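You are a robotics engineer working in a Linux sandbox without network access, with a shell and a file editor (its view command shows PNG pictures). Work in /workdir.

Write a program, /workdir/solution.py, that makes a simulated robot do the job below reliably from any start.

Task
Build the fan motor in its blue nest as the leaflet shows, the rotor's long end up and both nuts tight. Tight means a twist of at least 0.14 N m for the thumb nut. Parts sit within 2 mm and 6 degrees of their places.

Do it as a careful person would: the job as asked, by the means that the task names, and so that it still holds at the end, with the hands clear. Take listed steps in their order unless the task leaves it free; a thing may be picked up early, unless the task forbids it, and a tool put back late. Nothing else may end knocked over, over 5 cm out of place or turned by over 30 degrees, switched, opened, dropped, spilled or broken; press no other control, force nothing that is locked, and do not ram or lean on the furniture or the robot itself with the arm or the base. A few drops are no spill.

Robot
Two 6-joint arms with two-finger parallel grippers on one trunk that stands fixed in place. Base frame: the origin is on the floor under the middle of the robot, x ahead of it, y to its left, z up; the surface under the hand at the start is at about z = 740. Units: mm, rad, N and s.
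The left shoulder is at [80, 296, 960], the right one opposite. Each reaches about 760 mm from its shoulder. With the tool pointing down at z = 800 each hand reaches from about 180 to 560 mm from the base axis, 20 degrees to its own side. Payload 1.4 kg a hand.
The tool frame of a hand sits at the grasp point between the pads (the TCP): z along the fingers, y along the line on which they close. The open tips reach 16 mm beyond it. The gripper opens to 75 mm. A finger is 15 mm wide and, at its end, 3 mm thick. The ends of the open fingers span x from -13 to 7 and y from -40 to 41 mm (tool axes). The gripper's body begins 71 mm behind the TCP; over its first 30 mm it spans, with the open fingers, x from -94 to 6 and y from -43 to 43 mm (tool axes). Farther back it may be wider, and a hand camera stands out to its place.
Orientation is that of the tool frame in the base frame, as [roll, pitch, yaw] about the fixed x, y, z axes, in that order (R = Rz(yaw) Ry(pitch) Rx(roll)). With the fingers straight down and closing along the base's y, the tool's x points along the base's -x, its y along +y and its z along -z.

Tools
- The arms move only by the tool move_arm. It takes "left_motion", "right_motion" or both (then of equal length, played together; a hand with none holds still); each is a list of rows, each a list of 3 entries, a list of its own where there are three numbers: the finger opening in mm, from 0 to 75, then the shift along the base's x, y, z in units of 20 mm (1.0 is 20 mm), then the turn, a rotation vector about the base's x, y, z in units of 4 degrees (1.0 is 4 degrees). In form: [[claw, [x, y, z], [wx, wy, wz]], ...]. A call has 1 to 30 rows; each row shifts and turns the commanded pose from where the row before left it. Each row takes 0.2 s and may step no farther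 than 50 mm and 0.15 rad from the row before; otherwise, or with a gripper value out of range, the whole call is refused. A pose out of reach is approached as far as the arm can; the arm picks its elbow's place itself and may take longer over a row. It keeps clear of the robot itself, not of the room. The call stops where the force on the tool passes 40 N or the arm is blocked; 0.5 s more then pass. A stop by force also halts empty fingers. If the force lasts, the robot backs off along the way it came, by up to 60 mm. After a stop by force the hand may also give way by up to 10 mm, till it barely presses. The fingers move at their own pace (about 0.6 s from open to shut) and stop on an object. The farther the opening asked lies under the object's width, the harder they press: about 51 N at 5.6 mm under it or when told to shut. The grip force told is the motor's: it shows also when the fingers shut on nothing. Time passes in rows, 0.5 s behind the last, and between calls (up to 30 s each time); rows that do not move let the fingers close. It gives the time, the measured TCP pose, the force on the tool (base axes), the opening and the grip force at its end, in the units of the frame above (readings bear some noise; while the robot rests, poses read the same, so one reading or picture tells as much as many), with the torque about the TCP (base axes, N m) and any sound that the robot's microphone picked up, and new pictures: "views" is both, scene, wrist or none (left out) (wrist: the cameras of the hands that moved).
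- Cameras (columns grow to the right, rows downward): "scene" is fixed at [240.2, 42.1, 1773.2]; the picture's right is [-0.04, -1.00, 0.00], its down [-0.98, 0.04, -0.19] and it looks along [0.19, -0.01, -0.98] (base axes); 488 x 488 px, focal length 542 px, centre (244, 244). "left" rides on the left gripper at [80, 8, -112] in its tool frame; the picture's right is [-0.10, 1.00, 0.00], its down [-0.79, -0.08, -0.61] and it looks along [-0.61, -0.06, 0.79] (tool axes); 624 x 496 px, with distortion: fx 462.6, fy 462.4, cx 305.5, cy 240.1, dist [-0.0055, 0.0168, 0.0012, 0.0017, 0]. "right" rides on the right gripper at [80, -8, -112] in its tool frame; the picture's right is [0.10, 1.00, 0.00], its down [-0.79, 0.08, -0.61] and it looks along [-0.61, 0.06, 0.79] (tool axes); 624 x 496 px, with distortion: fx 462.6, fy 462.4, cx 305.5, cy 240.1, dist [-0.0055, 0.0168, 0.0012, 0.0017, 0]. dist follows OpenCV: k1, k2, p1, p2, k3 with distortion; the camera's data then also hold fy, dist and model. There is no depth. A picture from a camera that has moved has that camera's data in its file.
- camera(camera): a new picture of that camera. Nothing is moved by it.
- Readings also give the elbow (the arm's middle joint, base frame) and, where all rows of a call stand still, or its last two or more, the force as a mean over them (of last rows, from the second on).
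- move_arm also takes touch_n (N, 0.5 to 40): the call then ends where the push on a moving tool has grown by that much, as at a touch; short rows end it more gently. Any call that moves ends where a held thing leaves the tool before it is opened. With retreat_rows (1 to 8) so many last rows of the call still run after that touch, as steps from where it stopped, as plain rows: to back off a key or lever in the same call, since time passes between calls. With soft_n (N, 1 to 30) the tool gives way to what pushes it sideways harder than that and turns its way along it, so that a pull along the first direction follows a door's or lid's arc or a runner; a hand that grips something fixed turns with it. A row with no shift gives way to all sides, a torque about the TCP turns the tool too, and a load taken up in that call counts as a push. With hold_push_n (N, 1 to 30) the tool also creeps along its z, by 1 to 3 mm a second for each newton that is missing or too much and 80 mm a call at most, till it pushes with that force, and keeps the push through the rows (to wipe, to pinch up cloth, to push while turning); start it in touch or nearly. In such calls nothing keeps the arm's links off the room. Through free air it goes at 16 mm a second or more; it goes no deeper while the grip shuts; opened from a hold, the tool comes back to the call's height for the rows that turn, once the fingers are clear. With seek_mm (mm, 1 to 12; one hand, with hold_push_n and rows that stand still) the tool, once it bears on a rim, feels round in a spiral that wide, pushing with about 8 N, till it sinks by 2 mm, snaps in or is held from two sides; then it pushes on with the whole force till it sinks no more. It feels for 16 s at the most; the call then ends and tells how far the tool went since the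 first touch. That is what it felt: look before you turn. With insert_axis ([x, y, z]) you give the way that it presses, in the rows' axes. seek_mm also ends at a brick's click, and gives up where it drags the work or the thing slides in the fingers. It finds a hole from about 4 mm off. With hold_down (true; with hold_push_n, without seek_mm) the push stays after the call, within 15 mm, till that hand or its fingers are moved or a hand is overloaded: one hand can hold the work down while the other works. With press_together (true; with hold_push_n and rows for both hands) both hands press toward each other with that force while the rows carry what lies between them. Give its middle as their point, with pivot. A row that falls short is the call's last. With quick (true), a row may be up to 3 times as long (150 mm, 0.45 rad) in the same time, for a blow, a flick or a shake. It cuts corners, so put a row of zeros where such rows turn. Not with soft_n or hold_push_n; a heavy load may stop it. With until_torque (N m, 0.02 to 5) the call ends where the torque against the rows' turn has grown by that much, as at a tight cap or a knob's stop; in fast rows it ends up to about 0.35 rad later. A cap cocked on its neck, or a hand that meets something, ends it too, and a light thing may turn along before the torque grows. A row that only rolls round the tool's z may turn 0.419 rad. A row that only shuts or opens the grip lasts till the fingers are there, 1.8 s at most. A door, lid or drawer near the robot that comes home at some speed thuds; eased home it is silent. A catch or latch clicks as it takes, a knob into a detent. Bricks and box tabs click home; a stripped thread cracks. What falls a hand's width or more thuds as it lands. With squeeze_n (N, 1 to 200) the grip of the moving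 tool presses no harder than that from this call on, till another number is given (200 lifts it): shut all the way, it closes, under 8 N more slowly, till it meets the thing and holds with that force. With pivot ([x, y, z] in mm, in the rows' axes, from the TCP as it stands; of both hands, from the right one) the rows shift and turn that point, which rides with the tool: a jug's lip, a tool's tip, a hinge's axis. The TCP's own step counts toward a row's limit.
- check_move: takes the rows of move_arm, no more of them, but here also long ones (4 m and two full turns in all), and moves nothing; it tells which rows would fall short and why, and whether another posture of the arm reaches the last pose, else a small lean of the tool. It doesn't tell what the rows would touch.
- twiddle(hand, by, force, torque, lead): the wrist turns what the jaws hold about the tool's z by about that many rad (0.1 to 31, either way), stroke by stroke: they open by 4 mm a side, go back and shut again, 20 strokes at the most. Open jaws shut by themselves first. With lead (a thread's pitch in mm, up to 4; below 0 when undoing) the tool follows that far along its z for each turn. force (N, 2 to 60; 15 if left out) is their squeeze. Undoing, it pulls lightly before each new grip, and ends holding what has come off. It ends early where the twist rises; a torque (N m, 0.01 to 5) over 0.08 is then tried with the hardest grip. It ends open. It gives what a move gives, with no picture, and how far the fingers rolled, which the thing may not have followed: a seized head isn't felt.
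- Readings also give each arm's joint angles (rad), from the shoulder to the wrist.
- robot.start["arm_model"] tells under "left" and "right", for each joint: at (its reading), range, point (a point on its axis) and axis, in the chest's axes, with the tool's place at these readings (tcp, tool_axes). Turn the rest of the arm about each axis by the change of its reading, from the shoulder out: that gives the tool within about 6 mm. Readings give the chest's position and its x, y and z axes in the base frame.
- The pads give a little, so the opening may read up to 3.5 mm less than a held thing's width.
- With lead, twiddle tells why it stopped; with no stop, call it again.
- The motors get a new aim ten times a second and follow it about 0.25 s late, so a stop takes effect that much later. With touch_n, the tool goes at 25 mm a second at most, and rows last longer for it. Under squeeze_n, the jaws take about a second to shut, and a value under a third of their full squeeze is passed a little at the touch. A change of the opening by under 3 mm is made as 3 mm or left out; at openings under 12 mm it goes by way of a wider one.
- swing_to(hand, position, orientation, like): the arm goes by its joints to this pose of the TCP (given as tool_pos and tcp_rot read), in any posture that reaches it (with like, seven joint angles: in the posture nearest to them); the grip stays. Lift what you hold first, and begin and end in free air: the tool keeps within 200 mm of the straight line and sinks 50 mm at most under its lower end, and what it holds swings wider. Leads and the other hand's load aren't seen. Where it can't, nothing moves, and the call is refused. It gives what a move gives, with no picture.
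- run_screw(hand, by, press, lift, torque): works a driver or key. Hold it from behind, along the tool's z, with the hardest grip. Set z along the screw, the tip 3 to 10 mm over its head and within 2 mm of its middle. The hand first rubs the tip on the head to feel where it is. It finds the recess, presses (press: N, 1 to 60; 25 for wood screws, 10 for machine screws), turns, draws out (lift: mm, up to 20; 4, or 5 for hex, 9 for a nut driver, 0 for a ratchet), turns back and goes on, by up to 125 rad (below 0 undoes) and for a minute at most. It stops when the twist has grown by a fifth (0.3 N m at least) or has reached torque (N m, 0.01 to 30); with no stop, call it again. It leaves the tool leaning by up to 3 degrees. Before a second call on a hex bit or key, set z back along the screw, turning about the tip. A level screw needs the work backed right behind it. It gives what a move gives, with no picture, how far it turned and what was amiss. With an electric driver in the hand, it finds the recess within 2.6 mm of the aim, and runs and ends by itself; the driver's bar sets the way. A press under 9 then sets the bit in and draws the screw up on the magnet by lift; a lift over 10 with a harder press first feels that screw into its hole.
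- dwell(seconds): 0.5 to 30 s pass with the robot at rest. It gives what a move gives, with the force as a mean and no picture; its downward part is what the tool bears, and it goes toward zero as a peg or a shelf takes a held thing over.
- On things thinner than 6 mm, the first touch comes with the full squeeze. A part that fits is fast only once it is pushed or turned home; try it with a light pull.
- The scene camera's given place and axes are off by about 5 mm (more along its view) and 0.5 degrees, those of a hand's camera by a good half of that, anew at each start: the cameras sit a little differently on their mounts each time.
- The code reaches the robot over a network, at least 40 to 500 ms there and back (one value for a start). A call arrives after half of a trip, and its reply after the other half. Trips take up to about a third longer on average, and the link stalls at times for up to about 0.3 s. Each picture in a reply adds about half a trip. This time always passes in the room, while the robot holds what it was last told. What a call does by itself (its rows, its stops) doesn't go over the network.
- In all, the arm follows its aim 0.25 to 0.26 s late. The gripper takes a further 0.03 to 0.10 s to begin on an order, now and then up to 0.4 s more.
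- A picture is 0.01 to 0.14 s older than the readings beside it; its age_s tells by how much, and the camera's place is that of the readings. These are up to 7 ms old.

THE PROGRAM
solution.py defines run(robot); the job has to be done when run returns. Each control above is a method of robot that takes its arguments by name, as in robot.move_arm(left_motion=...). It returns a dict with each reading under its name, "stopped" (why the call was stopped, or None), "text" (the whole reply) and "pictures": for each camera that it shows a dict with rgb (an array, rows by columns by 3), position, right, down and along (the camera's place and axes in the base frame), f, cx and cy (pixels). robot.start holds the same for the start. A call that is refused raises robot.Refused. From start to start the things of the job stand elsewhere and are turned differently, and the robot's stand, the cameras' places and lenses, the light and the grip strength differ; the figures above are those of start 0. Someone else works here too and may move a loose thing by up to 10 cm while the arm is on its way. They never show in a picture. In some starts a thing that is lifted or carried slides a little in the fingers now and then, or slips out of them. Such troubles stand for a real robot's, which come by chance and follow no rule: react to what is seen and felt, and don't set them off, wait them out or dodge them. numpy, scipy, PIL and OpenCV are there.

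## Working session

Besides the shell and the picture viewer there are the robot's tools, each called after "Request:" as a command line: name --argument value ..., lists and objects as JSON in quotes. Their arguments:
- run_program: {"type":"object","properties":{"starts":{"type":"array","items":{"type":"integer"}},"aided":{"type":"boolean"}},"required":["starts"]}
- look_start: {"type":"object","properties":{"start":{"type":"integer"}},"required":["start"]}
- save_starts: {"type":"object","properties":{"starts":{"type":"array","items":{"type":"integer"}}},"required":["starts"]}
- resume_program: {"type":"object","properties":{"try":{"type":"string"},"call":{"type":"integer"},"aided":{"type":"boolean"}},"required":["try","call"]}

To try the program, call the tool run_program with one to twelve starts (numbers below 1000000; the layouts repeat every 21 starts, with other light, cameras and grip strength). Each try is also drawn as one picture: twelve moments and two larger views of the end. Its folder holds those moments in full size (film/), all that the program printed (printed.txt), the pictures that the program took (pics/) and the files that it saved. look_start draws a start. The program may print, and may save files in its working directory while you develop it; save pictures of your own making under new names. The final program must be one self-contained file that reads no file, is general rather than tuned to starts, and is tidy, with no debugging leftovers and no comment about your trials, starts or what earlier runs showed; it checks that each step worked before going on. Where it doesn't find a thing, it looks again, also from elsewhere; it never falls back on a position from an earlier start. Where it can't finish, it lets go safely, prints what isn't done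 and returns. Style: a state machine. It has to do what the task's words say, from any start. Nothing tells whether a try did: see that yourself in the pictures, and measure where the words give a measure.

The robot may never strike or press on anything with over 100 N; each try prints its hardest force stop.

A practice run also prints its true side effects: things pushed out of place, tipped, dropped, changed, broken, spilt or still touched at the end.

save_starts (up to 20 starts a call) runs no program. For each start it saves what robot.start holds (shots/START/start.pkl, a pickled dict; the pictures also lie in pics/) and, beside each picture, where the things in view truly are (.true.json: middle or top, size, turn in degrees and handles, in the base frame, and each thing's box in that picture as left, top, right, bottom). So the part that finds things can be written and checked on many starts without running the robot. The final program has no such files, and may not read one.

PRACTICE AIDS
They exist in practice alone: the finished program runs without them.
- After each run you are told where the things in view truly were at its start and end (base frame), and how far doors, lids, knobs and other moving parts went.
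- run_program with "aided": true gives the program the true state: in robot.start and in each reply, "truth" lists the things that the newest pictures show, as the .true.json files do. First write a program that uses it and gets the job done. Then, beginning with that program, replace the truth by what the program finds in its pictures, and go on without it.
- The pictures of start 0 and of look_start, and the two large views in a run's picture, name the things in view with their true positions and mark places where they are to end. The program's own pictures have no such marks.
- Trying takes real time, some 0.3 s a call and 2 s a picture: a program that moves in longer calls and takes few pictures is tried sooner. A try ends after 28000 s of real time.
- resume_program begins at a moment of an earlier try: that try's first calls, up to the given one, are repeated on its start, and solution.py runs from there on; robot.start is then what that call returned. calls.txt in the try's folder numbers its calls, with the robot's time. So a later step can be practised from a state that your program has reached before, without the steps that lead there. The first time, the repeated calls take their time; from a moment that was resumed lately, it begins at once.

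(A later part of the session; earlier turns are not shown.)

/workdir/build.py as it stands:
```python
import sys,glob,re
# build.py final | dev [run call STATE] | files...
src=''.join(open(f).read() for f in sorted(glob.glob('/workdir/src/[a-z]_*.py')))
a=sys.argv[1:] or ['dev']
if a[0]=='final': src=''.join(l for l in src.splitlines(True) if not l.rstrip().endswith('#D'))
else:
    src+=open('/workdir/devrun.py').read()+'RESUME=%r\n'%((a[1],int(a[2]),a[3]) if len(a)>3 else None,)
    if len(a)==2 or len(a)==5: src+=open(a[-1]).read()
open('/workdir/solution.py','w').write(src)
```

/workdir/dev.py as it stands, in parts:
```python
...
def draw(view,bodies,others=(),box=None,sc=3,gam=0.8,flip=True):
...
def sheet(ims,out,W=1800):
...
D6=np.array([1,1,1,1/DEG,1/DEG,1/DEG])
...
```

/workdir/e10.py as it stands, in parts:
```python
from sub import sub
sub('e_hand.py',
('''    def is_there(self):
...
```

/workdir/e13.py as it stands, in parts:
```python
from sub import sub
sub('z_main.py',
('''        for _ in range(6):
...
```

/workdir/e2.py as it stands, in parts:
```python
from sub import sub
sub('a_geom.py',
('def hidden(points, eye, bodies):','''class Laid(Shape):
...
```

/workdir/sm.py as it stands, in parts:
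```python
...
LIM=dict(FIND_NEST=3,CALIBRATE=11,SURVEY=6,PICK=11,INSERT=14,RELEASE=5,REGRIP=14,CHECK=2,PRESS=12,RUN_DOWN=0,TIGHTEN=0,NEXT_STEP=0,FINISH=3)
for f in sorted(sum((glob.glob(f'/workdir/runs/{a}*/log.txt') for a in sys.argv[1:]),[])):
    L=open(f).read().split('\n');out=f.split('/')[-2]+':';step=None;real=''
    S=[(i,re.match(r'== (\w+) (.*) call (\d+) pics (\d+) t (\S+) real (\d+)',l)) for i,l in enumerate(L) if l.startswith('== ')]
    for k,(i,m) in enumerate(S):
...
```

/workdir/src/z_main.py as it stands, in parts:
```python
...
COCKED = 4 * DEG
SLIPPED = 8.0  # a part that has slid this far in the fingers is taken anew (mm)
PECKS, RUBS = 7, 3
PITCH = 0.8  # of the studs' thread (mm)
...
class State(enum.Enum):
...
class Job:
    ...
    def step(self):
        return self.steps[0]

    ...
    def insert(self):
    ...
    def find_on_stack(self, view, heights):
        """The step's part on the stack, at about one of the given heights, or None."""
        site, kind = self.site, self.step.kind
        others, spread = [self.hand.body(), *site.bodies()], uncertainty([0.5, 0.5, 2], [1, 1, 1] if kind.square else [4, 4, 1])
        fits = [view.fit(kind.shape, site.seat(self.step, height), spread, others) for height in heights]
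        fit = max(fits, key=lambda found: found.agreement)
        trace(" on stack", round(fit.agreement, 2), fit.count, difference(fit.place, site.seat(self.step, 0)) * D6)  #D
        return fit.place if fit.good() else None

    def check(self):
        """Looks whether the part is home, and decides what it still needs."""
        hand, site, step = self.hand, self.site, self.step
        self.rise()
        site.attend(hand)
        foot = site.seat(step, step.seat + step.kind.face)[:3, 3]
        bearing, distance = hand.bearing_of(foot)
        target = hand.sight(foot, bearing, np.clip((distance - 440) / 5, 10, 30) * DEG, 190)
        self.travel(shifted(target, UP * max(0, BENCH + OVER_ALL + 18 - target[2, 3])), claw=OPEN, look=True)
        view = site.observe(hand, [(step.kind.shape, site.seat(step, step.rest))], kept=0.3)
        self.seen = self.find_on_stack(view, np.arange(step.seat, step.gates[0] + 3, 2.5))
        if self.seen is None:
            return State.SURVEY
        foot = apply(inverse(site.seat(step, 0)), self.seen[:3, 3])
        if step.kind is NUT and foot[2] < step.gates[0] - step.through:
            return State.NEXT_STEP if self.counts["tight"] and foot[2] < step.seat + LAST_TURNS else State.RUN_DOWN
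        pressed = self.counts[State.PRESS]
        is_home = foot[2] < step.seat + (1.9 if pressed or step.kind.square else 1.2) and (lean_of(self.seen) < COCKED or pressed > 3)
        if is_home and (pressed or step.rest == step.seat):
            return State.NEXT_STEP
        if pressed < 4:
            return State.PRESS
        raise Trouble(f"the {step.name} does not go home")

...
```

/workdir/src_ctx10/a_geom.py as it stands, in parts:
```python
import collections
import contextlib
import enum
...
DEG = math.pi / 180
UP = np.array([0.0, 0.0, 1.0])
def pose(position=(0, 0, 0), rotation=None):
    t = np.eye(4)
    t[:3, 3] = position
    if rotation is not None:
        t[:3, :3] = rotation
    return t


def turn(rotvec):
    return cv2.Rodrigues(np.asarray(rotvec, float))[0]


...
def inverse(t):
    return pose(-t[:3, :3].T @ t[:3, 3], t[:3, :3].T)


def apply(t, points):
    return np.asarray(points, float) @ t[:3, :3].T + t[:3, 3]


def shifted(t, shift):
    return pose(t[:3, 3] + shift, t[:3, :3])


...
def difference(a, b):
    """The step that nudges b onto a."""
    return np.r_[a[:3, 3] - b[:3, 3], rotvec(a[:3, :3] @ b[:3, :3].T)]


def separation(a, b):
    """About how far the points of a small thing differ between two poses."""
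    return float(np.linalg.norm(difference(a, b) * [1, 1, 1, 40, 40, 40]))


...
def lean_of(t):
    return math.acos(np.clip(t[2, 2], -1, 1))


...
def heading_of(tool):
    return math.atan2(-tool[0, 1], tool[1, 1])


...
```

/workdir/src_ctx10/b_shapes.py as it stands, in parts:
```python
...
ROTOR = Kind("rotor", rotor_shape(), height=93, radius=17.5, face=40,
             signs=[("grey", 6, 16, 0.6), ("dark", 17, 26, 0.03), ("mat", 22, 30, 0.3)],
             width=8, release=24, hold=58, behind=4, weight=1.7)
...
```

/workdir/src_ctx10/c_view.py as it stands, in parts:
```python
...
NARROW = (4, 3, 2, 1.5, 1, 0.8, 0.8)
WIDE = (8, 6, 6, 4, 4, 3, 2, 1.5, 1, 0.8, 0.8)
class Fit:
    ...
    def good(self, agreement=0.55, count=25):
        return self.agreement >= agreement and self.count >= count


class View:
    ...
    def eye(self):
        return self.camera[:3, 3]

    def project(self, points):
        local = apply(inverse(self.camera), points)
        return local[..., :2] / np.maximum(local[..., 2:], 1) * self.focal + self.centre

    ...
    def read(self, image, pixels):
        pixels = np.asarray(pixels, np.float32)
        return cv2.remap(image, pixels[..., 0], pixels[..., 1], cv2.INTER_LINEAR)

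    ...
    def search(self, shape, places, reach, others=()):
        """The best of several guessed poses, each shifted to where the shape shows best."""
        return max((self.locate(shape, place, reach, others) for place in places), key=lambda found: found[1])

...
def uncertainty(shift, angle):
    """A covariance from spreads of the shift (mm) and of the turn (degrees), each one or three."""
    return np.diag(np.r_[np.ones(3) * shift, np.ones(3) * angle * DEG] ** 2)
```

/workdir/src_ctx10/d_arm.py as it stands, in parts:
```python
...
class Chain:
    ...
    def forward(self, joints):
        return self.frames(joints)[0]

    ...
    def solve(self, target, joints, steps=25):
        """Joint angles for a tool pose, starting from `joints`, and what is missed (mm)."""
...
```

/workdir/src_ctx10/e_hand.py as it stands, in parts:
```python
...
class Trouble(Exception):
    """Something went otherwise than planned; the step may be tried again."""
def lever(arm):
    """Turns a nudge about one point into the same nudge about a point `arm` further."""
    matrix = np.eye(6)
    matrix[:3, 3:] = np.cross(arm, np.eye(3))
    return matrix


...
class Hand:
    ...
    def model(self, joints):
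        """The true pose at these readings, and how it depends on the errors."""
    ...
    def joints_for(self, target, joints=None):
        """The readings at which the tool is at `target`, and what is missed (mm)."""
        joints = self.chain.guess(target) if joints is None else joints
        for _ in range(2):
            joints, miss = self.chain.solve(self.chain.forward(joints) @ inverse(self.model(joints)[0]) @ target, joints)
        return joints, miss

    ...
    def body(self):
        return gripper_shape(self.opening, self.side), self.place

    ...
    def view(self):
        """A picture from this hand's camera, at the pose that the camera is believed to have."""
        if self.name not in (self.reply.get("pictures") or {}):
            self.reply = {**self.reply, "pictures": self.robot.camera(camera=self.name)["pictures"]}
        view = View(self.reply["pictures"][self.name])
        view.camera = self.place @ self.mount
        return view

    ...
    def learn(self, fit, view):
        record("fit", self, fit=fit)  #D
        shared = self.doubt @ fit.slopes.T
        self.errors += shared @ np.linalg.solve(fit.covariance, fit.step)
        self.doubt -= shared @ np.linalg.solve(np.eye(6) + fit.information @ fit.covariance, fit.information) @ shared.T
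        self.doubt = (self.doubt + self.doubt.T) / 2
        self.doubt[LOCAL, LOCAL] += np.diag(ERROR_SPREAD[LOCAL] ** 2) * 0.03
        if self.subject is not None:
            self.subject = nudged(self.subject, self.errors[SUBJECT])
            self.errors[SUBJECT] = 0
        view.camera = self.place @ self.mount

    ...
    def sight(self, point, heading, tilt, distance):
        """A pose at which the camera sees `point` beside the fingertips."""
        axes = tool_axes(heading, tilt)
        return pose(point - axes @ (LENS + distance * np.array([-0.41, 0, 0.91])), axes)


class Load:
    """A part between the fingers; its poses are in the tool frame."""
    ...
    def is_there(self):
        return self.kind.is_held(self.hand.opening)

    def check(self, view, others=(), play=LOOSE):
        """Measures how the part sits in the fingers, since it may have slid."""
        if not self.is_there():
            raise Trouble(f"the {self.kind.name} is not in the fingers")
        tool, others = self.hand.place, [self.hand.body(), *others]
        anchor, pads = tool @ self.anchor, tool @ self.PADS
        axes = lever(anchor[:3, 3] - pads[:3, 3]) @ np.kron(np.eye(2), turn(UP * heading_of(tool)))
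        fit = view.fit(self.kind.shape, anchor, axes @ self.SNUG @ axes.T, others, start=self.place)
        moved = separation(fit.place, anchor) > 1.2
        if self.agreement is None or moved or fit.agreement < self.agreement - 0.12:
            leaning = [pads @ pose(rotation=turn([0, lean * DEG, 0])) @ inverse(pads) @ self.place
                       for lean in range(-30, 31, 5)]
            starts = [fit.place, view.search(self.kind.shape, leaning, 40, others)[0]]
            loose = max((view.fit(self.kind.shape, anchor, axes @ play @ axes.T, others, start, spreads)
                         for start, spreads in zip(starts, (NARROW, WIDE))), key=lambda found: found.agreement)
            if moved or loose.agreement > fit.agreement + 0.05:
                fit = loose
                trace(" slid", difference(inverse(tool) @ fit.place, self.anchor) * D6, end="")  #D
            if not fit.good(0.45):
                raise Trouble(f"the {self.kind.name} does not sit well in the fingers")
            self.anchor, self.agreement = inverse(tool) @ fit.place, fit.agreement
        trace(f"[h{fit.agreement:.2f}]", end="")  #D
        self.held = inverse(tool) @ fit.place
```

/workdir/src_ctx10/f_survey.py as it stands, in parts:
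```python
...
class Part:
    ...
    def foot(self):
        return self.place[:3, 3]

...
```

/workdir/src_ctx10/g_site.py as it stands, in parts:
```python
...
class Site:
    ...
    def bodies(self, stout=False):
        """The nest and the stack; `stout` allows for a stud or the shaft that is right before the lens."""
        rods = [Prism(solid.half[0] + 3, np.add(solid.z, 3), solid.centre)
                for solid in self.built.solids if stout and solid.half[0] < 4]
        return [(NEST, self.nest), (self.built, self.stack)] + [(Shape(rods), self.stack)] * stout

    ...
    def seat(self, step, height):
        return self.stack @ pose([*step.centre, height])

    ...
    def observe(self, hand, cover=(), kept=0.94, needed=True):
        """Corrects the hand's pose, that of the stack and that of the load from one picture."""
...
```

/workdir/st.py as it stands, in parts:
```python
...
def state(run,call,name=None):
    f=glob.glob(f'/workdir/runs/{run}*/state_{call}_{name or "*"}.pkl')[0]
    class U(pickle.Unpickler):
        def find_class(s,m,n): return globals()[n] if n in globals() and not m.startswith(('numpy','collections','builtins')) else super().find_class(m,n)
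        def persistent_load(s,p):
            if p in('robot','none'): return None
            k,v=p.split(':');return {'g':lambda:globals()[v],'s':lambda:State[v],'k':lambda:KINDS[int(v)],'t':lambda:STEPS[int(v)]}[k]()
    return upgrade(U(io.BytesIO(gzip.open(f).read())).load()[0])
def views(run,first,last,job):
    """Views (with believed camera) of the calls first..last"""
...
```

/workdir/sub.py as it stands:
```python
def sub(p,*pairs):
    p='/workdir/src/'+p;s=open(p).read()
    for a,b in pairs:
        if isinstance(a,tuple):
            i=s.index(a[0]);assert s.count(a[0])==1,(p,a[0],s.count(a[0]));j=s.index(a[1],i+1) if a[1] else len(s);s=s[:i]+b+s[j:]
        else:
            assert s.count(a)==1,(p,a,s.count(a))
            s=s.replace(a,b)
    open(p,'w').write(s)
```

```bash
cd /workdir && sed -n 108,135p runs/071_start144/log.txt | cut -c1-220; grep -n -A12 "call 755\|call 757" runs/071_start144/log.txt | cut -c1-200 | head -30; ls runs/071_start144 | grep -E "state_1[01][0-9]"
```

```text
  plan left 3.4 [417.68 -18.62 739.99] [ 22.   -45.   -24.96] None

== PICK rotor call 106 pics 62 t 229.3 real 283
  see 0.9 [-0.04 -1.38 -0.1  -0.03  0.01 -0.  ] miss [-14.57  14.22  49.48  -0.66  -0.08  -0.32]
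(!)  see 0.92 [-1.3  -1.59  0.08 -0.11 -0.06 -0.01] miss [-1.5   1.59 16.13 -0.2  -0.01 -0.06]
  see 0.92 [ 0.62  0.44  0.31 -0.03 -0.02 -0.12] miss [ 1.04  0.55  2.61 -0.04 -0.19  0.14]
  { 111 taken }
  see 0.92 [ 0.28  0.36 -0.01  0.02 -0.06  0.02] miss [-0.06  0.09  0.09  0.01  0.02 -0.07]
  closed 7.0 [24.48  0.51 71.72]
 slid [28.16 -0.64  3.71  0.4  21.2  -0.35]
TROUBLE PICK the rotor does not sit well in the fingers

== RECOVER rotor call 113 pics 67 t 248.2 real 297
  truth [('ball bear', 625.0, 250.0, 0.0, 0), ('ball bear', 535.0, 90.0, 14.0, 0), ('wound sta', 535.0, 90.0, 22.0, 0), ('rotor', 425.0, -31.0, 0.0, 0), ('front mot', 562.0, -166.0, 0.0, 0), ('thumb nut', 507.0, 192.0, 0

== SET_DOWN rotor call 115 pics 67 t 251.3 real 299
 stand [ 17.86 -16.85  23.41  -3.18  -3.66  -0.1 ]
 slid [30.2  -0.38 -5.47  0.24 26.07 -0.37] stood [ 0.55 -0.4  21.78  0.04 -0.05  0.  ]

== SURVEY rotor call 123 pics 68 t 268.2 real 312
  chart [('bearing', 628.0, 253.0), ('thumb nut', 507.0, 202.0), ('front bracket', 550.0, -159.0), ('thumb nut', 514.0, -239.0), ('fallen rotor', 447.0, -14.0)]
  plan left 28.0 [447.09 -14.28 740.  ] [ 18.   -37.36   0.  ] left

== PICK rotor call 129 pics 73 t 292.9 real 351
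  see 0.76 [ 0.57 -1.83 -0.52 -0.01 -0.02 -1.49] miss [-15.52  12.08  47.31  -0.13  -0.03   0.12]
  see 0.74 [ 0.31 -0.32  0.27  0.    0.01 -0.03] miss [-2.35  1.   14.95 -0.33 -0.04  0.26]
  see 0.69 [-0.2   0.16  0.23 -0.01 -0.01  0.12] miss [-0.31 -0.72  3.2  -0.08  0.02  0.19]
  { 134 taken }
564:== RUN_DOWN first nut call 757 pics 272 t 1591.5 real 2546
565-  strokes left [ 30.   -18.99 -78.99]
566-[0.00/0][0.77/153] on stack 0.87 92 [-1.17  0.01 70.13 -0.62 -1.    0.  ]
567-  yaw [-42.0, -124.0][0.00/0][0.82/295] on stack 0.82 76 [-1.03 -0.07 70.15 -2.44 -3.13  0.  ]
568-  yaw [-42.0, -124.0][0.22/9][0.77/460] on stack 0.77 119 [-1.14  0.17 70.21 -0.61  0.15  0.  ]
569-  yaw [-42.0, -124.0][0.87/30][0.75/449] on stack 0.82 112 [-0.71 -0.3  69.8   1.51  0.59 -0.  ]
570-  yaw [-42.0, -124.0]
571-== TIGHTEN first nut call 765 pics 276 t 1615.7 real 2576
572- felt [0.07]
573- felt [0.08]
574- felt [0.02]
575- felt [0.10]
576- felt [0.12]
state_100_NEXT_STEP.pkl
state_100_SURVEY.pkl
state_106_PICK.pkl
state_113_RECOVER.pkl
state_115_SET_DOWN.pkl
```

```bash
cd /workdir && cat > tmp/ed1.py <<'EOF'
import sys; sys.path.insert(0,'/workdir')
from sub import sub
sub('e_hand.py', (("    def check(self, view, others=(), play=LOOSE):", None),
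'''    def search(self, view, others):
        """Where the part shows best if it has leant over, and if it has sunk: as (expected, found)."""
        pads, shape = self.hand.place @ self.PADS, self.kind.shape
        leaning = [pads @ pose(rotation=turn([0, lean * DEG, 0])) @ inverse(pads) @ self.place
                   for lean in range(-30, 31, 5)]
        yield self.hand.place @ self.anchor, view.search(shape, leaning, 40, others)[0]
        if self.kind is ROTOR:
            sunk = view.search(shape, [shifted(self.place, -depth * UP) for depth in range(8, 36, 3)], 10, others)[0]
            yield sunk, sunk

    def check(self, view, others=(), play=LOOSE):
        """Measures how the part sits in the fingers, since it may have slid."""
        if not self.is_there():
            raise Trouble(f"the {self.kind.name} is not in the fingers")
        tool, shape, others = self.hand.place, self.kind.shape, [self.hand.body(), *others]
        anchor = tool @ self.anchor
        axes = lever(anchor[:3, 3] - (tool @ self.PADS)[:3, 3]) @ np.kron(np.eye(2), turn(UP * heading_of(tool)))
        fit = view.fit(shape, anchor, axes @ self.SNUG @ axes.T, others, start=self.place)
        moved = separation(fit.place, anchor) > 1.2
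        if self.agreement is None or moved or fit.agreement < self.agreement - 0.12:
            tries = [(anchor, fit.place, NARROW), *((*poses, WIDE) for poses in self.search(view, others))]
            loose = max((view.fit(shape, expected, axes @ play @ axes.T, others, start, spreads)
                         for expected, start, spreads in tries), key=lambda found: found.agreement * found.good(0))
            if moved or loose.agreement > fit.agreement + 0.05:
                fit = loose
                trace(" slid", difference(inverse(tool) @ fit.place, self.anchor) * D6, end="")  #D
            if not fit.good(0.45):
                raise Trouble(f"the {self.kind.name} does not sit well in the fingers")
            self.anchor, self.agreement = inverse(tool) @ fit.place, fit.agreement
        trace(f"[h{fit.agreement:.2f}]", end="")  #D
        self.held = inverse(tool) @ fit.place
'''))
EOF
python tmp/ed1.py && tail -42 src/e_hand.py | head -12
cat > t13.py <<'EOF'
from st import *
import dev
def trace(*a,**k): print(*a,**k)
dev.trace=trace; dev.D6=D6; dev.record=lambda *a,**k:None
# replays Load.check at the first lift of each rotor pick
import re
for f in sorted(sum((glob.glob(f'/workdir/runs/{a}*/log.txt') for a in sys.argv[1:]),[])):
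    run=f.split('/')[-2];S=re.findall(r'== (\w+) (.*) call (\d+) pics',open(f).read())
    for (s,n,c),(s2,n2,c2) in zip(S,S[1:]):
        if s=='PICK' and n=='rotor' and s2 in('INSERT','RECOVER','SET_DOWN'):
            try:
                job=state(run,c2,s2);h=job.hand
                if not h.load: continue
                v=views(run,int(c2)-1,int(c2),job)[-1];h.load.agreement=None;b=h.load.held.copy()
                print(run,c2,s2,end=' ')
                h.load.check(v,job.site.bodies(stout=True));print(difference(h.load.held,b)*D6)
            except Exception as e: print('ERR',repr(e))
EOF
python t13.py 070 071 2>&1 | cut -c1-170
```

```text
    def place(self):
        return self.hand.place @ self.held

    @property
    def tilt(self):
        """Of the hand, when the part is upright."""
        return math.atan2(-self.held[0, 2], -self.held[2, 2])

    def is_there(self):
        return self.kind.is_held(self.hand.opening)

    def search(self, view, others):
070_start121 117 INSERT [h0.81][ 0.06 -0.05  0.    0.06  0.12 -0.04]
070_start122 130 INSERT  slid [ 8.29 -0.51 13.43  0.13 -0.25 -0.1 ][h0.88][ 8.29 -0.51 13.43  0.13 -0.25 -0.1 ]
070_start123 110 INSERT [h0.94][-0.01  0.01 -0.03 -0.01 -0.03  0.  ]
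070_start126 111 INSERT [h0.81][ 0.02 -0.02  0.01  0.01  0.04 -0.  ]
070_start127 99 INSERT [h0.88][-0.01 -0.01 -0.06  0.03 -0.06 -0.01]
070_start128 112 INSERT [h0.85][-0.03 -0.05  0.05  0.07 -0.04 -0.05]
070_start129 119 INSERT [h0.89][-0.03  0.04 -0.   -0.04 -0.07  0.03]
070_start130 103 INSERT [h0.79][ 0.04  0.07 -0.04 -0.06  0.07  0.07]
070_start131 118 INSERT [h0.85][-0.04 -0.09 -0.03  0.12 -0.09 -0.09]
070_start132 104 INSERT [h0.91][-0.   -0.01 -0.    0.   -0.01 -0.  ]
070_start133 115 INSERT [h0.82][-0.02 -0.13  0.01  0.17 -0.04 -0.13]
071_start134 102 INSERT [h0.88][-0.01 -0.01 -0.02  0.02 -0.04 -0.01]
071_start135 124 INSERT [h0.90][-0.01  0.03 -0.03 -0.05 -0.04  0.02]
071_start136 99 INSERT [h0.92][ 0.    0.03 -0.03 -0.06 -0.02  0.02]
071_start137 111 INSERT [h0.91][-0.02  0.02 -0.04 -0.03 -0.05  0.01]
071_start138 103 INSERT [h0.90][-0.01  0.03 -0.02 -0.05 -0.02  0.02]
071_start139 101 INSERT [h0.86][-0.01 -0.02 -0.03  0.03 -0.04 -0.02]
071_start139 147 INSERT [h0.89][-0.04 -0.   -0.03  0.   -0.09 -0.  ]
071_start139 194 INSERT [h0.87][-0.04  0.06 -0.02 -0.08 -0.09  0.05]
071_start140 100 INSERT [h0.90][-0.03  0.02 -0.02 -0.04 -0.07  0.03]
071_start141 113 INSERT [h0.82][ 0.02 -0.01 -0.02  0.03  0.02 -0.02]
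071_start142 107 INSERT  slid [ 5.94 -0.21 15.36 -0.02 -0.74  0.03][h0.91][ 5.94 -0.21 15.36 -0.02 -0.74  0.03]
071_start143 122 INSERT  slid [ 5.97 -1.09  3.02  0.4   0.46 -0.24][h0.80][ 5.97 -1.09  3.02  0.4   0.46 -0.24]
071_start144 113 RECOVER  slid [16.13  0.39 23.26 -0.15  1.51  0.05][h0.92][16.13  0.39 23.26 -0.15  1.51  0.05]
071_start144 164 INSERT [h0.92][-0.01  0.   -0.05 -0.01 -0.05  0.  ]
071_start145 110 INSERT [h0.93][ 0.    0.02  0.   -0.01  0.    0.  ]
```

```bash
cd /workdir && for r in "070_start122 130" "071_start142 107" "071_start143 122"; do set -- $r; grep -B3 -A3 "call $2 pics" runs/$1/log.txt | cut -c1-190; echo; done
```

```text
  closed 7.0 [36.95  0.99 66.91]
[h0.84] at [37.22  0.54 66.63]

== INSERT rotor call 130 pics 80 t 311.4 real 317
[h0.77][0.00/0][0.71/65] hover (4.117293395303518, 95.66740454678757)
[h0.84][0.89/9][0.83/122] -> [67.67] [0.  0.2 0. ] [ 1.7 -1.5 69. ] 
[h0.87][0.84/19][0.86/253] -> [47.6] [0.1 0.1 0.1] [-0.7 -0.1 46.1] 

  closed 7.0 [36.25 -0.17 65.5 ]
[h0.82] at [35.85  0.08 65.53]

== INSERT rotor call 107 pics 63 t 211.0 real 234
[h0.82][0.00/0][0.81/73] hover (2.3432442560877074, 98.48946144381205)
[h0.87][1.00/12][0.89/168] -> [70.49] [ 0.1  0.3 -0.2] [ 0.1  0.1 68.8] 
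[h0.89][0.91/33][0.90/273] -> [47.6] [ 0.   0.2 -0. ] [-0.5  0.1 46.9] 

  closed 7.0 [35.65  0.8  65.81]
[h0.81] at [35.06  0.44 65.63]

== INSERT rotor call 122 pics 73 t 286.3 real 304
[h0.77][0.00/0][0.76/59] hover (3.324399435198575, 97.07945218540635)
[h0.78][0.00/0][0.82/100] -> [69.08] [-0.1  0.3 -0. ] [ 1.8 -0.6 69.9] 
[h0.84][0.94/17][0.86/237] -> [47.6] [-0.2  0.2  0.1] [-0.9  0.3 45.7] 
```

```bash
cd /workdir && cat > tmp/v1.py <<'EOF'
import sys; sys.path.insert(0,'/workdir')
from st import *
import dev
def trace(*a,**k): print(*a,**k)
dev.trace=trace; dev.D6=D6; dev.record=lambda *a,**k:None
ims=[]
for run,c,s in (('070_start122',130,'INSERT'),('071_start142',107,'INSERT'),('071_start143',122,'INSERT'),('071_start144',113,'RECOVER')):
    job=state(run,c,s);h=job.hand;v=views(run,c-1,c,job)[-1];a=h.load.place;h.load.agreement=None
    oth=[h.body(),*job.site.bodies(stout=True)]
    h.load.check(v,job.site.bodies(stout=True));b=h.load.place
    for p in (a,b):
        f=v.fit(ROTOR.shape,p,uncertainty(.3,.2),oth);print(run,f.agreement,f.count)
    c0=v.project(apply(a,[0,0,45])).astype(int);box=[max(0,c0[0]-100),max(0,c0[1]-110),c0[0]+100,min(496,c0[1]+130)]
    ims+= [draw(v,[(ROTOR.shape,p)],oth,box,2) for p in (a,b)]
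sheet(ims,'tmp/a.png',1650)
EOF
python tmp/v1.py
```

```text
 slid [ 8.29 -0.51 13.43  0.13 -0.25 -0.1 ][h0.88]070_start122 0.24696356275303644 247
070_start122 0.8733031674208145 221
 slid [ 5.94 -0.21 15.36 -0.02 -0.74  0.03][h0.91]071_start142 0.13114754098360656 244
071_start142 0.914396887159533 257
 slid [ 5.97 -1.09  3.02  0.4   0.46 -0.24][h0.80]071_start143 0.1836734693877551 245
071_start143 0.8108108108108109 222
 slid [16.13  0.39 23.26 -0.15  1.51  0.05][h0.92]071_start144 0.09583333333333334 240
071_start144 0.9122137404580153 262
```

View /workdir/tmp/a.png

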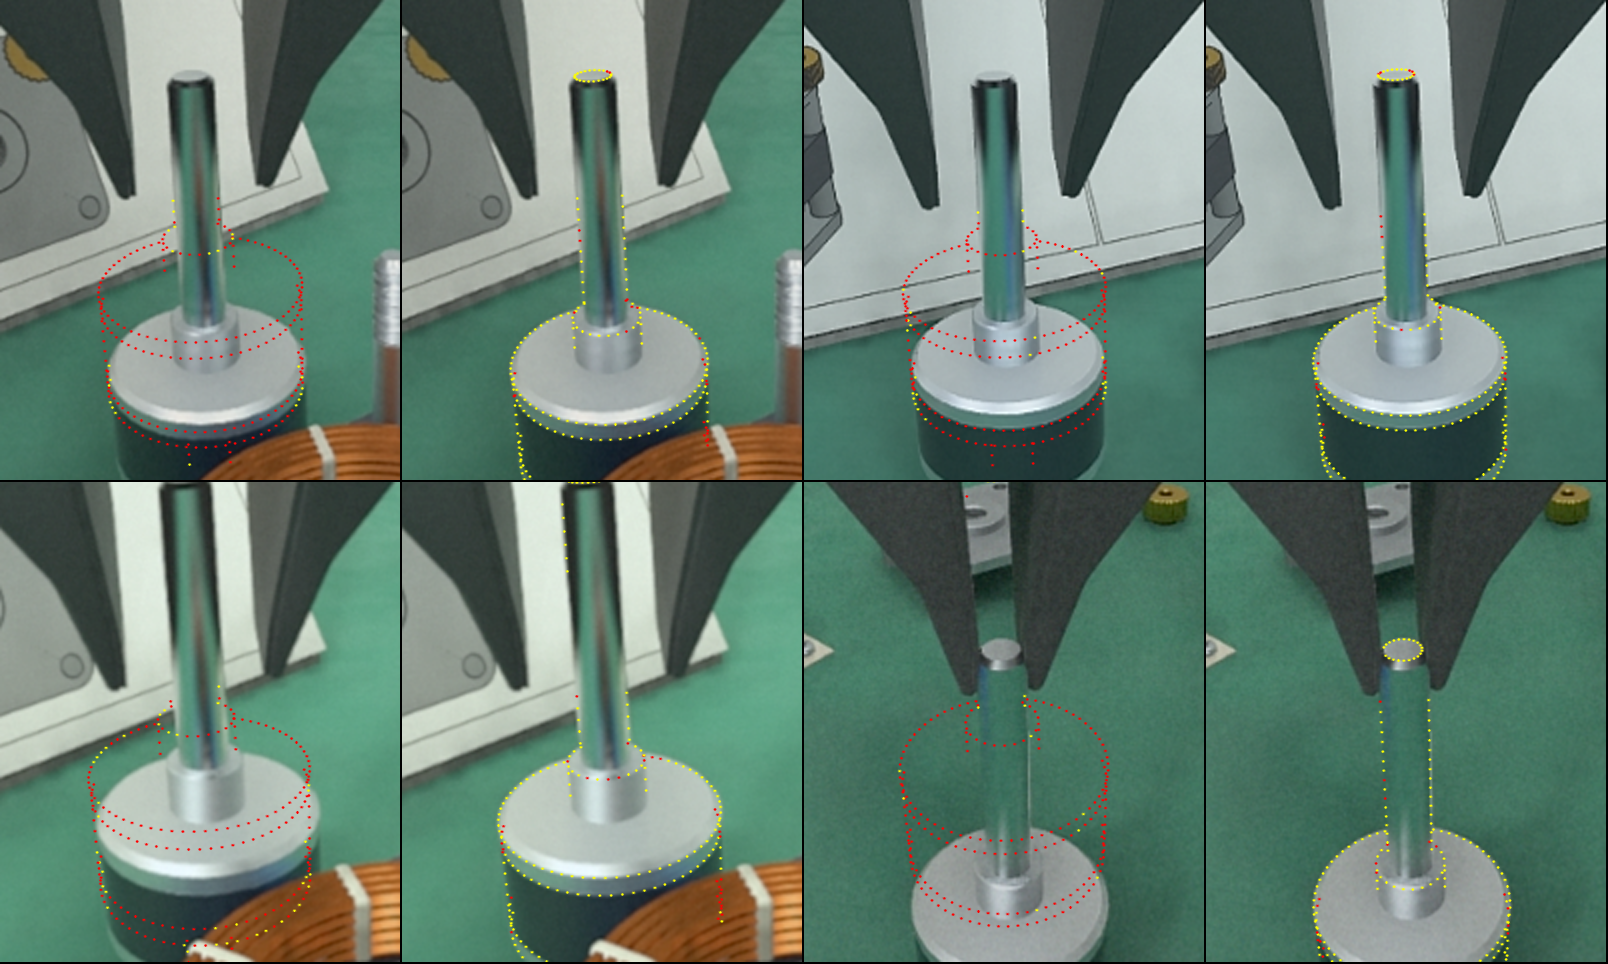

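```bash
cd /workdir && cat > tmp/ed2.py <<'EOF'
import sys; sys.path.insert(0,'/workdir')
from sub import sub
sub('a_geom.py', ('import collections\n', '''"""Builds the fan motor in its nest: bearing, stator, rotor, bearing, front bracket and two thumb nuts.

The arms are soft and their readings are off, so every move is steered by the hand cameras: models of the
nest and the parts are fitted to the edges in the pictures, and each hand learns its own errors from them.
`Job`, at the end, is the state machine. For each step of the leaflet it charts the bench, picks the part,
fits it and looks whether it is home; a step that goes wrong is taken up again from what is then seen.
"""

import collections
'''))
sub('e_hand.py', ('''        self.doubt -= shared @ np.linalg.solve(np.eye(6) + fit.information @ fit.covariance, fit.information) @ shared.T
''','''        weights = np.linalg.solve(np.eye(6) + fit.information @ fit.covariance, fit.information)
        self.doubt -= shared @ weights @ shared.T
'''),
('''            joints, miss = self.chain.solve(self.chain.forward(joints) @ inverse(self.model(joints)[0]) @ target, joints)
''','''            as_read = self.chain.forward(joints) @ inverse(self.model(joints)[0]) @ target
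            joints, miss = self.chain.solve(as_read, joints)
'''))
sub('z_main.py', ('''        others, spread = [self.hand.body(), *site.bodies()], uncertainty([0.5, 0.5, 2], [1, 1, 1] if kind.square else [4, 4, 1])
''','''        others = [self.hand.body(), *site.bodies()]
        spread = uncertainty([0.5, 0.5, 2], [1, 1, 1] if kind.square else [4, 4, 1])
'''),
('''        is_home = foot[2] < step.seat + (1.9 if pressed or step.kind.square else 1.2) and (lean_of(self.seen) < COCKED or pressed > 3)
        if is_home and (pressed or step.rest == step.seat):
''','''        is_down = foot[2] < step.seat + (1.9 if pressed or step.kind.square else 1.2)
        is_level = lean_of(self.seen) < COCKED or pressed == PRESSES
        if is_down and is_level and (pressed or step.rest == step.seat):
'''),
('''        if pressed < 4:
''','''        if pressed < PRESSES:
'''),
('PECKS, RUBS = 7, 3','PECKS, RUBS, PRESSES = 7, 3, 4'),
('''        target = hand.sight(foot, bearing, np.clip((distance - 440) / 5, 10, 30) * DEG, 190)
''','''        swing = (0, 18, -18)[self.counts["unseen"] % 3] * DEG
        target = hand.sight(foot, bearing + swing, np.clip((distance - 440) / 5, 10, 30) * DEG, 190)
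'''),
('''        view = site.observe(hand, [(step.kind.shape, site.seat(step, step.rest))], kept=0.3)
''','''        view = site.observe(hand, [(step.kind.shape, site.seat(step, step.rest))], kept=0.3)
'''))
sub('z_main.py', ('self.counts["unseen"] % 3','self.counts[State.RECOVER] % 3'))
EOF
python tmp/ed2.py; python build.py final; python lint.py; python build.py dev 071_start144 106 PICK x7.py; cat x7.py; grep -n "^== " runs/071_start134/log.txt | tail -32 | head -14
```

```text
2253 lines ['enter', 'open']
# stop once the rotor is in
_ns=Job.next_step
def _next(self):
    if self.step.kind is ROTOR: print('rotor in');return State.END
    return _ns(self)
Job.next_step=_next
TROUBLES=4
_lg=Job.let_go
def _let(self,rise):
    def show(w):
        r=self.robot.camera(camera=self.hand.name)
        trace(w,[(t['centre'],t.get('tilt')) for t in r.get('truth') or [] if t['name']=='rotor'])
    show('before');_lg(self,rise);show('after')
Job.let_go=_let
124:== CHECK rotor call 118 pics 74 t 253.1 real 312
127:== NEXT_STEP rotor call 119 pics 75 t 254.7 real 314
130:== SURVEY upper bearing call 119 pics 75 t 254.7 real 314
134:== PICK upper bearing call 125 pics 80 t 269.4 real 329
144:== RECOVER upper bearing call 131 pics 84 t 282.1 real 337
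147:== CHECK upper bearing call 133 pics 84 t 284.8 real 338
150:== SURVEY upper bearing call 135 pics 85 t 289.9 real 342
155:== RECOVER upper bearing call 141 pics 90 t 304.7 real 357
158:== CHECK upper bearing call 143 pics 90 t 308.2 real 358
161:== SURVEY upper bearing call 144 pics 91 t 311.4 real 361
166:== RECOVER upper bearing call 150 pics 96 t 325.9 real 374
169:== CHECK upper bearing call 152 pics 96 t 329.0 real 376
172:== SURVEY upper bearing call 153 pics 97 t 333.1 real 378
177:== RECOVER upper bearing call 159 pics 102 t 347.7 real 392
```

Request:
resume_program --try "071_start144" --call 106 --aided true

```text
start 144: the program ran to its end; ended at 333 s after 50 calls; force stops 0; side effects: none; picture: runs/072_start144/film.png
truly, at the start (base frame, mm): ball bearing middle [625.0, 250.0, 743.0], turned 173.0 degrees; ball bearing middle [517.0, -14.0, 743.0], turned -42.0 degrees; wound stator middle [395.0, 327.0, 758.0], turned -100.0 degrees; rotor middle [425.0, -32.0, 786.0], turned 118.0 degrees; front motor bracket middle [562.0, -166.0, 752.0], turned -21.0 degrees; thumb nut middle [507.0, 192.0, 746.0], turned 14.0 degrees; thumb nut middle [531.0, -247.0, 746.0], turned -146.0 degrees
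truly, at the end (base frame, mm): ball bearing middle [625.0, 250.0, 743.0], turned 173.0 degrees; wound stator middle [534.0, 90.0, 780.0], turned -90.0 degrees; rotor middle [535.0, 90.0, 796.0], turned 122.0 degrees; front motor bracket middle [562.0, -166.0, 752.0], turned -21.0 degrees; thumb nut middle [507.0, 192.0, 746.0], turned 14.0 degrees; thumb nut middle [531.0, -247.0, 746.0], turned -146.0 degrees; rear motor bracket middle [535.0, 90.0, 783.0], turned -90.0 degrees; motor leaflet middle [811.0, 106.0, 873.0], turned -90.0 degrees
rotor in
```

```bash
cd /workdir && grep -v -E "taken|^  truth|^$" runs/072_start144/log.txt | head -30 | cut -c1-170; cat lint.py; python build.py final; grep -n "enter\b\|open(" solution.py | head; sed -n 128,146p runs/071_start134/log.txt | cut -c1-200
```

```text
== PICK rotor call 106 pics 0 t 0 real 0
  see 0.89 [-0.21 -1.11 -0.4   0.02 -0.04 -0.  ] miss [-13.98  14.07  49.81  -0.59  -0.2   -0.27]
  see 0.93 [-1.28 -1.27  0.44 -0.02  0.02  0.05] miss [ 1.21 -0.41 17.08 -0.48 -0.55 -0.03]
  see 0.94 [ 0.5   0.09 -0.04 -0.04  0.    0.01] miss [-0.23  1.12  2.61  0.3   0.13 -0.11]
  see 0.93 [ 0.03  0.16 -0.17 -0.02 -0.01  0.  ] miss [-0.81  0.28  0.94  0.17  0.24 -0.2 ]
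  closed 7.0 [24.05  0.38 73.18]
 slid [12.52 -0.   19.82  0.13  0.43 -0.06][h0.89] at [36.57 -0.   93.  ]
 stand [-0.6   0.22 -0.18  0.01  0.04 -0.  ]
 stand [-0.67  0.46 -1.12  0.09  0.05 -0.  ]
 stand [-0.13  0.42 -1.12  0.05 -0.01  0.  ]
[h0.93] stood [ 0.59  0.19 -0.88 -0.03  0.02  0.  ]
before [([426.0, -31.0, 787.0], 0)]
after [([426.0, -31.0, 786.0], 0)]
TROUBLE PICK the rotor has slid in the fingers
== RECOVER rotor call 124 pics 8 t 255.8 real 25
== CHECK rotor call 125 pics 8 t 257.1 real 26
[0.97/120][0.82/402] on stack 0.37 141 [-0.18 -0.25 12.52 -0.58 -1.32  0.  ]
== SURVEY rotor call 126 pics 9 t 259.6 real 28
  chart [('thumb nut', 507.0, 202.0), ('bearing', 630.0, 252.0), ('fallen rotor', 453.0, -79.0), ('front bracket', 550.0, -160.0), ('rotor', 419.0, -19.0), ('thumb nut', 
  plan left 6.7 [418.51 -19.01 739.99] [ 22.   -22.5  -25.51] None
== PICK rotor call 132 pics 14 t 283.4 real 59
  see 0.89 [ 1.04 -0.08 -0.01 -0.06  0.01 -0.  ] miss [-19.41   7.96  50.4   -0.39   0.     0.08]
  see 0.92 [ 1.08  0.77  0.17 -0.04  0.01 -0.02] miss [-7.48  1.11 12.56  0.25  0.39 -0.11]
(!)  see 0.9 [-0.92 -1.28  0.07 -0.17 -0.05 -0.01] miss [-2.69 -0.08  2.25  0.41  0.41 -0.12]
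  see 0.9 [-0.28  0.25  0.09  0.02 -0.03 -0.03] miss [-1.27  0.27 -1.28  0.14 -0.05 -0.08]
  closed 7.0 [23.32  0.15 70.81]
[h0.91] at [23.27  0.19 70.62]
== INSERT rotor call 139 pics 19 t 301.8 real 72
[h0.91][0.96/27][0.83/160] hover (3.881228250228417, 93.5563468181839)
[h0.90][0.96/55][0.85/292] -> [65.56] [ 0.2  0.2 -0.1] [-1.5 -0.5 65.3] 
import ast,re,collections
s=open('solution.py').read();t=ast.parse(s)
W=collections.Counter(re.findall(r'\w+',s))
for n in ast.walk(t):
    if isinstance(n,(ast.FunctionDef,ast.ClassDef)) and W[n.name]<2 and W[n.name.upper()]<2: print('unused',n.name)
    if isinstance(n,ast.Name) and isinstance(n.ctx,ast.Store) and W[n.id]<2: print('unused name',n.id,n.lineno)
    if isinstance(n,ast.Attribute) and isinstance(n.ctx,ast.Store) and not any(isinstance(m,ast.Attribute) and m.attr==n.attr and isinstance(m.ctx,ast.Load) for m in ast.walk(t)): print('unused attr',n.attr)
    if isinstance(n,ast.alias) and W[(n.asname or n.name)]<2: print('unused import',n.name)
    if isinstance(n,ast.FunctionDef):
        loads={m.id for m in ast.walk(n) if isinstance(m,ast.Name) and isinstance(m.ctx,ast.Load)}
        for m in ast.walk(n):
            if isinstance(m,ast.Name) and isinstance(m.ctx,ast.Store) and m.id not in loads and m.id!='_': print('unused local',n.name,m.id)
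        for a in n.args.args:
            if a.arg not in loads and a.arg!='self': print('unused arg',n.name,a.arg)
for i,l in enumerate(s.split('\n')):
    if len(l)>120: print('long',i+1,len(l),l.strip()[:60])
print(len(s.split('\n')),'lines',[w for w in('trace','record','enter','D6','truth','open') if W[w]])
170:        enter = np.where(rate < 0, cut, 0).max(1)
172:        return np.maximum(enter, 0) < np.minimum(leave, 1)
  truth [('ball bear', 688.0, 43.0, 0.0, 0), ('ball bear', 534.0, -10.0, 14.0, 0), ('wound sta', 534.0, -10.0, 22.0, 0), ('rotor', 534.0, -10.0, 10.0, 0), ('front mot', 426.0, -86.0, 0.0, 0), ('thumb 

== SURVEY upper bearing call 119 pics 75 t 254.7 real 314
  chart [('front bracket', 431.0, -88.0), ('thumb nut', 365.0, -225.0), ('thumb nut', 473.0, 80.0), ('bearing', 696.0, 33.0)]
  plan left 47.9 [695.72  32.9  740.  ] [ 50.  -22.5   0. ] right

== PICK upper bearing call 125 pics 80 t 269.4 real 329
  see 0.9 [-1.58  0.53 -0.35  0.01 -0.    0.01] miss [-15.39   8.07  54.92  -0.53  -0.79   0.16]
  see 0.9 [ 0.22 -0.78  0.44  0.01  0.    0.01] miss [-1.86  1.5  17.65 -0.33 -0.31  0.08]
  see 0.83 [-0.19 -0.93  0.23  0.03 -0.02  0.  ] miss [-0.19  0.42  4.39 -0.18 -0.06  0.04]
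  { 130 taken }
  see 0.79 [-0.11 -0.35 -0.2  -0.01  0.02  0.01] miss [ 0.39  0.57  0.47 -0.37  0.11  0.03]
  closed 0.0 [ 8.48  0.16 19.82]

TROUBLE PICK the fingers missed the bearing

== RECOVER upper bearing call 131 pics 84 t 282.1 real 337
  truth [('ball bear', 688.0, 43.0, 0.0, 0), ('ball bear', 534.0, -10.0, 14.0, 0), ('wound sta', 534.0, -10.0, 22.0, 0), ('rotor', 534.0, -10.0, 10.0, 0), ('front mot', 426.0, -86.0, 0.0, 0), ('thumb 
```

```bash
cd /workdir && python build.py dev 071_start134 119 SURVEY x2.py; cat x2.py; cat src/f_survey.py
```

```text
Job.run_down=lambda job: State.NEXT_STEP
STEPS[5].seat=STEPS[6].seat=74.6


# ---------------------------------------------------------------------------------------------
# Finding things on the bench by their colours
# ---------------------------------------------------------------------------------------------

CELL = 2.0
GRID_CORNER = np.array([200.0, -640.0])
GRID_SIZE = (310, 660)  # cells along x (columns) and y (rows)


def ramp(values, low, high):
    return np.clip((values - low) / (high - low), 0, 1).astype(np.float32)


def tints(view):
    """For each colour of note, how much each pixel has it; all are judged against the green mat."""
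    logs = np.log(view.rgb + 10)
    red, blue, light = logs[..., 0] - logs[..., 1], logs[..., 2] - logs[..., 1], logs.mean(2)
    green = (red < -0.25) & (blue < 0.1)
    if green.sum() < 200:
        raise Trouble("the mat is not in view")
    red, blue, light = (channel - np.median(channel[green]) for channel in (red, blue, light))
    warm = ramp(red, 0.2, 0.36)
    return {"mat": (1 - warm) * ramp(np.abs(blue), 0.34, 0.2),
            "blue": ramp(blue - 0.4 * red, 0.3, 0.42),
            "grey": warm * ramp(red, 0.85, 0.7) * ramp(blue, -0.1, 0.0) * ramp(light, -0.45, -0.2),
            "alloy": warm * ramp(red, 0.85, 0.7) * ramp(blue, 0.11, 0.16) * ramp(light, -0.45, -0.2),
            "brass": warm * ramp(red, 1.05, 0.9) * ramp(blue, 0.05, -0.1),
            "copper": ramp(red, 0.7, 0.9) * ramp(blue, 0.05, -0.15),
            "red": ramp(red, 0.58, 0.72) * ramp(blue, -0.15, 0.0),
            "dark": ramp(light, -0.25, -0.5)}


def from_above(view, image, height):
    """The image laid out on the grid, right for what lies `height` above the bench."""
    cells = np.array([[CELL, 0, GRID_CORNER[0]], [0, CELL, GRID_CORNER[1]], [0, 0, BENCH + height], [0, 0, 1]])
    lens = np.array([[view.focal[0], 0, view.centre[0]], [0, view.focal[1], view.centre[1]], [0, 0, 1]])
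    mapping = lens @ (inverse(view.camera) @ cells)[:3]
    flat = cv2.warpPerspective(image, mapping, GRID_SIZE, flags=cv2.INTER_LINEAR | cv2.WARP_INVERSE_MAP)
    columns, rows = np.meshgrid(*map(np.arange, GRID_SIZE), sparse=True)
    return flat * (mapping[2, 0] * columns + mapping[2, 1] * rows + mapping[2, 2] > 0)


def on_bench(cells):
    """The places of cells that are given as (column, row)."""
    cells = np.asarray(cells, float)
    return np.concatenate([GRID_CORNER + CELL * cells, np.full_like(cells[..., :1], BENCH)], -1)


def cells_of(points):
    return np.rint((points[:, :2] - GRID_CORNER) / CELL).astype(np.int32)


def blue_patch(view):
    """The rough pose of the nest, up to quarter turns, or None if it does not show whole."""
    blue = (from_above(view, tints(view)["blue"], 12) > 0.5).astype(np.uint8)
    blue = cv2.morphologyEx(cv2.morphologyEx(blue, cv2.MORPH_OPEN, np.ones((2, 2))), cv2.MORPH_CLOSE, np.ones((9, 9)))
    outlines = cv2.findContours(blue, cv2.RETR_EXTERNAL, cv2.CHAIN_APPROX_NONE)[0]
    if not outlines:
        return None
    middle, size, angle = cv2.minAreaRect(max(outlines, key=lambda line: cv2.contourArea(cv2.convexHull(line))))
    whole = 68 < min(size) * CELL and 95 < max(size) * CELL < 190
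    return upright(on_bench(middle), angle * DEG) if whole else None


def clear_of_robot(view, body, spheres):
    """1 for the pixels that show neither this gripper nor the other arm."""
    clear = np.ones(view.rgb.shape[:2], np.uint8)
    shape, place = body
    for solid in shape.solids:
        corners = view.project(apply(place, solid.corners))
        cv2.fillConvexPoly(clear, cv2.convexHull(np.clip(corners, -5000, 5000).astype(np.int32)), 0)
    for *centre, radius in spheres:
        depth = apply(inverse(view.camera), centre)[2]
        if depth > radius:
            cv2.circle(clear, tuple(map(int, view.project(centre))), int(view.focal[0] * radius / depth), 0, -1)
    return cv2.erode(clear, np.ones((9, 9))).astype(np.float32)


def ring_mean(image, inner, outer):
    steps = np.arange(-int(outer / CELL), int(outer / CELL) + 1) * CELL
    radius = np.hypot(*np.meshgrid(steps, steps))
    ring = ((radius >= inner) & (radius <= outer)).astype(np.float32)
    return cv2.filter2D(image, -1, ring / ring.sum(), borderType=cv2.BORDER_CONSTANT)


def likely_places(view, colours, clear, kind):
    """The places on the bench at which the picture has all the signs of a kind, the best first."""
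    seen = from_above(view, clear, kind.face)
    score, valid = 0, True
    for colour, inner, outer, share in kind.signs:
        shown = ring_mean(seen, inner, outer)
        mean = ring_mean(from_above(view, colours[colour] * clear, kind.face), inner, outer) / (shown + 1e-3)
        valid = valid & (mean > share) & (shown > (0.45 if colour == "mat" else 0.75))
        score = score + mean * (0.4 if colour == "mat" else 1)
    score, places = (score * valid).astype(np.float32), []
    while score.max() > 0 and len(places) < 5:
        cell = cv2.minMaxLoc(score)[3]
        places.append(on_bench(cell))
        cv2.circle(score, cell, int(1.5 * kind.radius / CELL), 0, -1)
    return places


class Part:
    """A part that stands on the bench; `merit` tells how well it was seen."""

    def __init__(self, kind, place, merit):
        self.kind = kind
        self.place = place
        self.merit = merit

    @property
    def foot(self):
        return self.place[:3, 3]

    def excludes(self, other):
        if FALLEN in (self.kind, other.kind):
            return self.kind is other.kind
        return np.linalg.norm(other.foot - self.foot) < 0.7 * (self.kind.radius + other.kind.radius) + 4


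class Chart:
    """What a round of pictures showed of the bench: the parts, and where else the mat is not bare."""

    CLUTTER_HEIGHT = 22.0
    SPINDLES = Shape([Prism(13, (0, 112)), *(Prism(10, (0, 92), centre) for centre in STUDS)])

    def __init__(self, nest, fixed, kinds):
        self.nest = nest
        self.fixed = fixed
        self.kinds = kinds
        self.parts = []
        self.sights = []
        self.bare = np.zeros(GRID_SIZE[::-1], bool)
        self.room = np.full(GRID_SIZE[::-1], 1000.0)

    def of_kind(self, kind):
        return [part for part in self.parts if part.kind is kind]

    def add(self, view, body, spheres):
        colours, clear = tints(view), clear_of_robot(view, body, spheres)
        seen = from_above(view, clear, 0) > 0.9
        self.bare |= seen & (from_above(view, colours["mat"], 0) > 0.5)
        self.sights.append((view.eye, seen))
        for kind in self.kinds:
            for foot in likely_places(view, colours, clear, kind):
                taken = [part.foot for part in self.parts if part.kind is not kind and part.kind.square]
                on_stack = hidden(foot[None] + kind.face * UP, view.eye, [(self.SPINDLES, self.nest)])[0]
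                if not on_stack and all(np.linalg.norm(foot - other) > 40 for other in [self.nest[:3, 3], *taken]):
                    self.confirm(view, kind, foot, [body, *self.fixed])
        self.map_clutter()

    def confirm(self, view, kind, foot, others):
        start = view.search(kind.shape, kind.turns(foot), 10 if kind is FALLEN else 4, others)[0]
        start[:3, 3] = view.on_level(view.project(start[:3, 3]), BENCH)
        fit = view.fit(kind.shape, start, uncertainty([4, 4, 0.1], [0.1, 0.1, 4 if kind.facets else 0.1]), others)
        if not fit.good(0.68, 50):
            return
        part = Part(kind, fit.place, fit.agreement - np.linalg.norm(foot - view.eye) / 1000)
        rivals = [other for other in self.parts if part.excludes(other)]
        if all(other.merit < part.merit for other in rivals):
            self.parts = [other for other in self.parts if other not in rivals] + [part]

    def map_clutter(self):
        """Finds what covers the mat without being a known thing, and each cell's distance from it."""
        posts = [(self.nest[:3, 3], 72, 18), (self.nest[:3, 3], 42, 103),
                 *((part.foot, part.kind.radius, part.kind.height) for part in self.parts)]
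        ring = np.array([level(angle) for angle in np.arange(0, 2 * math.pi, 0.4)])
        clutter = np.zeros_like(self.bare)
        for eye, seen in self.sights:
            shown = seen.astype(np.uint8)
            for foot, radius, height in posts:
                rim = foot + (radius + 7) * ring
                cast = eye + (rim + height * UP - eye) * (eye[2] - BENCH) / (eye[2] - BENCH - height)
                cv2.fillConvexPoly(shown, cv2.convexHull(cells_of(np.vstack([rim, cast]))), 0)
            clutter |= shown > 0
        clutter = cv2.morphologyEx((clutter & ~self.bare).astype(np.uint8), cv2.MORPH_OPEN, np.ones((4, 4)))
        self.room = cv2.distanceTransform(1 - clutter, cv2.DIST_L2, 3).clip(0, 500) * CELL

    def clearance(self, points, but=None):
        """How far the points keep from everything on the bench outside the nest."""
        columns, rows = np.clip(cells_of(points), 0, np.array(GRID_SIZE) - 1).T
        heights = points[:, 2] - BENCH
        gap = np.maximum(self.room[rows, columns], heights - self.CLUTTER_HEIGHT).min()
        for part in self.parts:
            if part is not but:
                gap = min(gap, part.kind.bounds.distance(points - part.foot))
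        return gap
```

Request:
resume_program --try "071_start134" --call 119 --aided true

```text
start 134: the program ran to its end; ended at 567 s after 161 calls; force stops 0; side effects: none; picture: runs/073_start134/film.png
truly, at the start (base frame, mm): ball bearing middle [688.0, 43.0, 743.0], turned -108.0 degrees; ball bearing middle [368.0, 77.0, 743.0], turned 169.0 degrees; wound stator middle [531.0, 164.0, 758.0], turned 123.0 degrees; rotor middle [414.0, 21.0, 786.0], turned 66.0 degrees; front motor bracket middle [426.0, -86.0, 752.0], turned -178.0 degrees; thumb nut middle [465.0, 79.0, 746.0], turned 5.0 degrees; thumb nut middle [368.0, -227.0, 746.0], turned -146.0 degrees; rear motor bracket middle [535.0, -10.0, 783.0], turned -90.0 degrees
truly, at the end (base frame, mm): wound stator middle [535.0, -10.0, 780.0], turned -179.0 degrees; rotor middle [535.0, -10.0, 796.0], turned 52.0 degrees; front motor bracket middle [535.0, -10.0, 802.0], turned -180.0 degrees; thumb nut middle [511.0, 13.0, 821.0], turned -12.0 degrees; thumb nut middle [558.0, -33.0, 821.0], turned -128.0 degrees; rear motor bracket middle [535.0, -10.0, 783.0], turned -90.0 degrees
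The motor is built and both nuts are tight.
```

```bash
cd /workdir && python build.py dev
```

```text
(no output)
```

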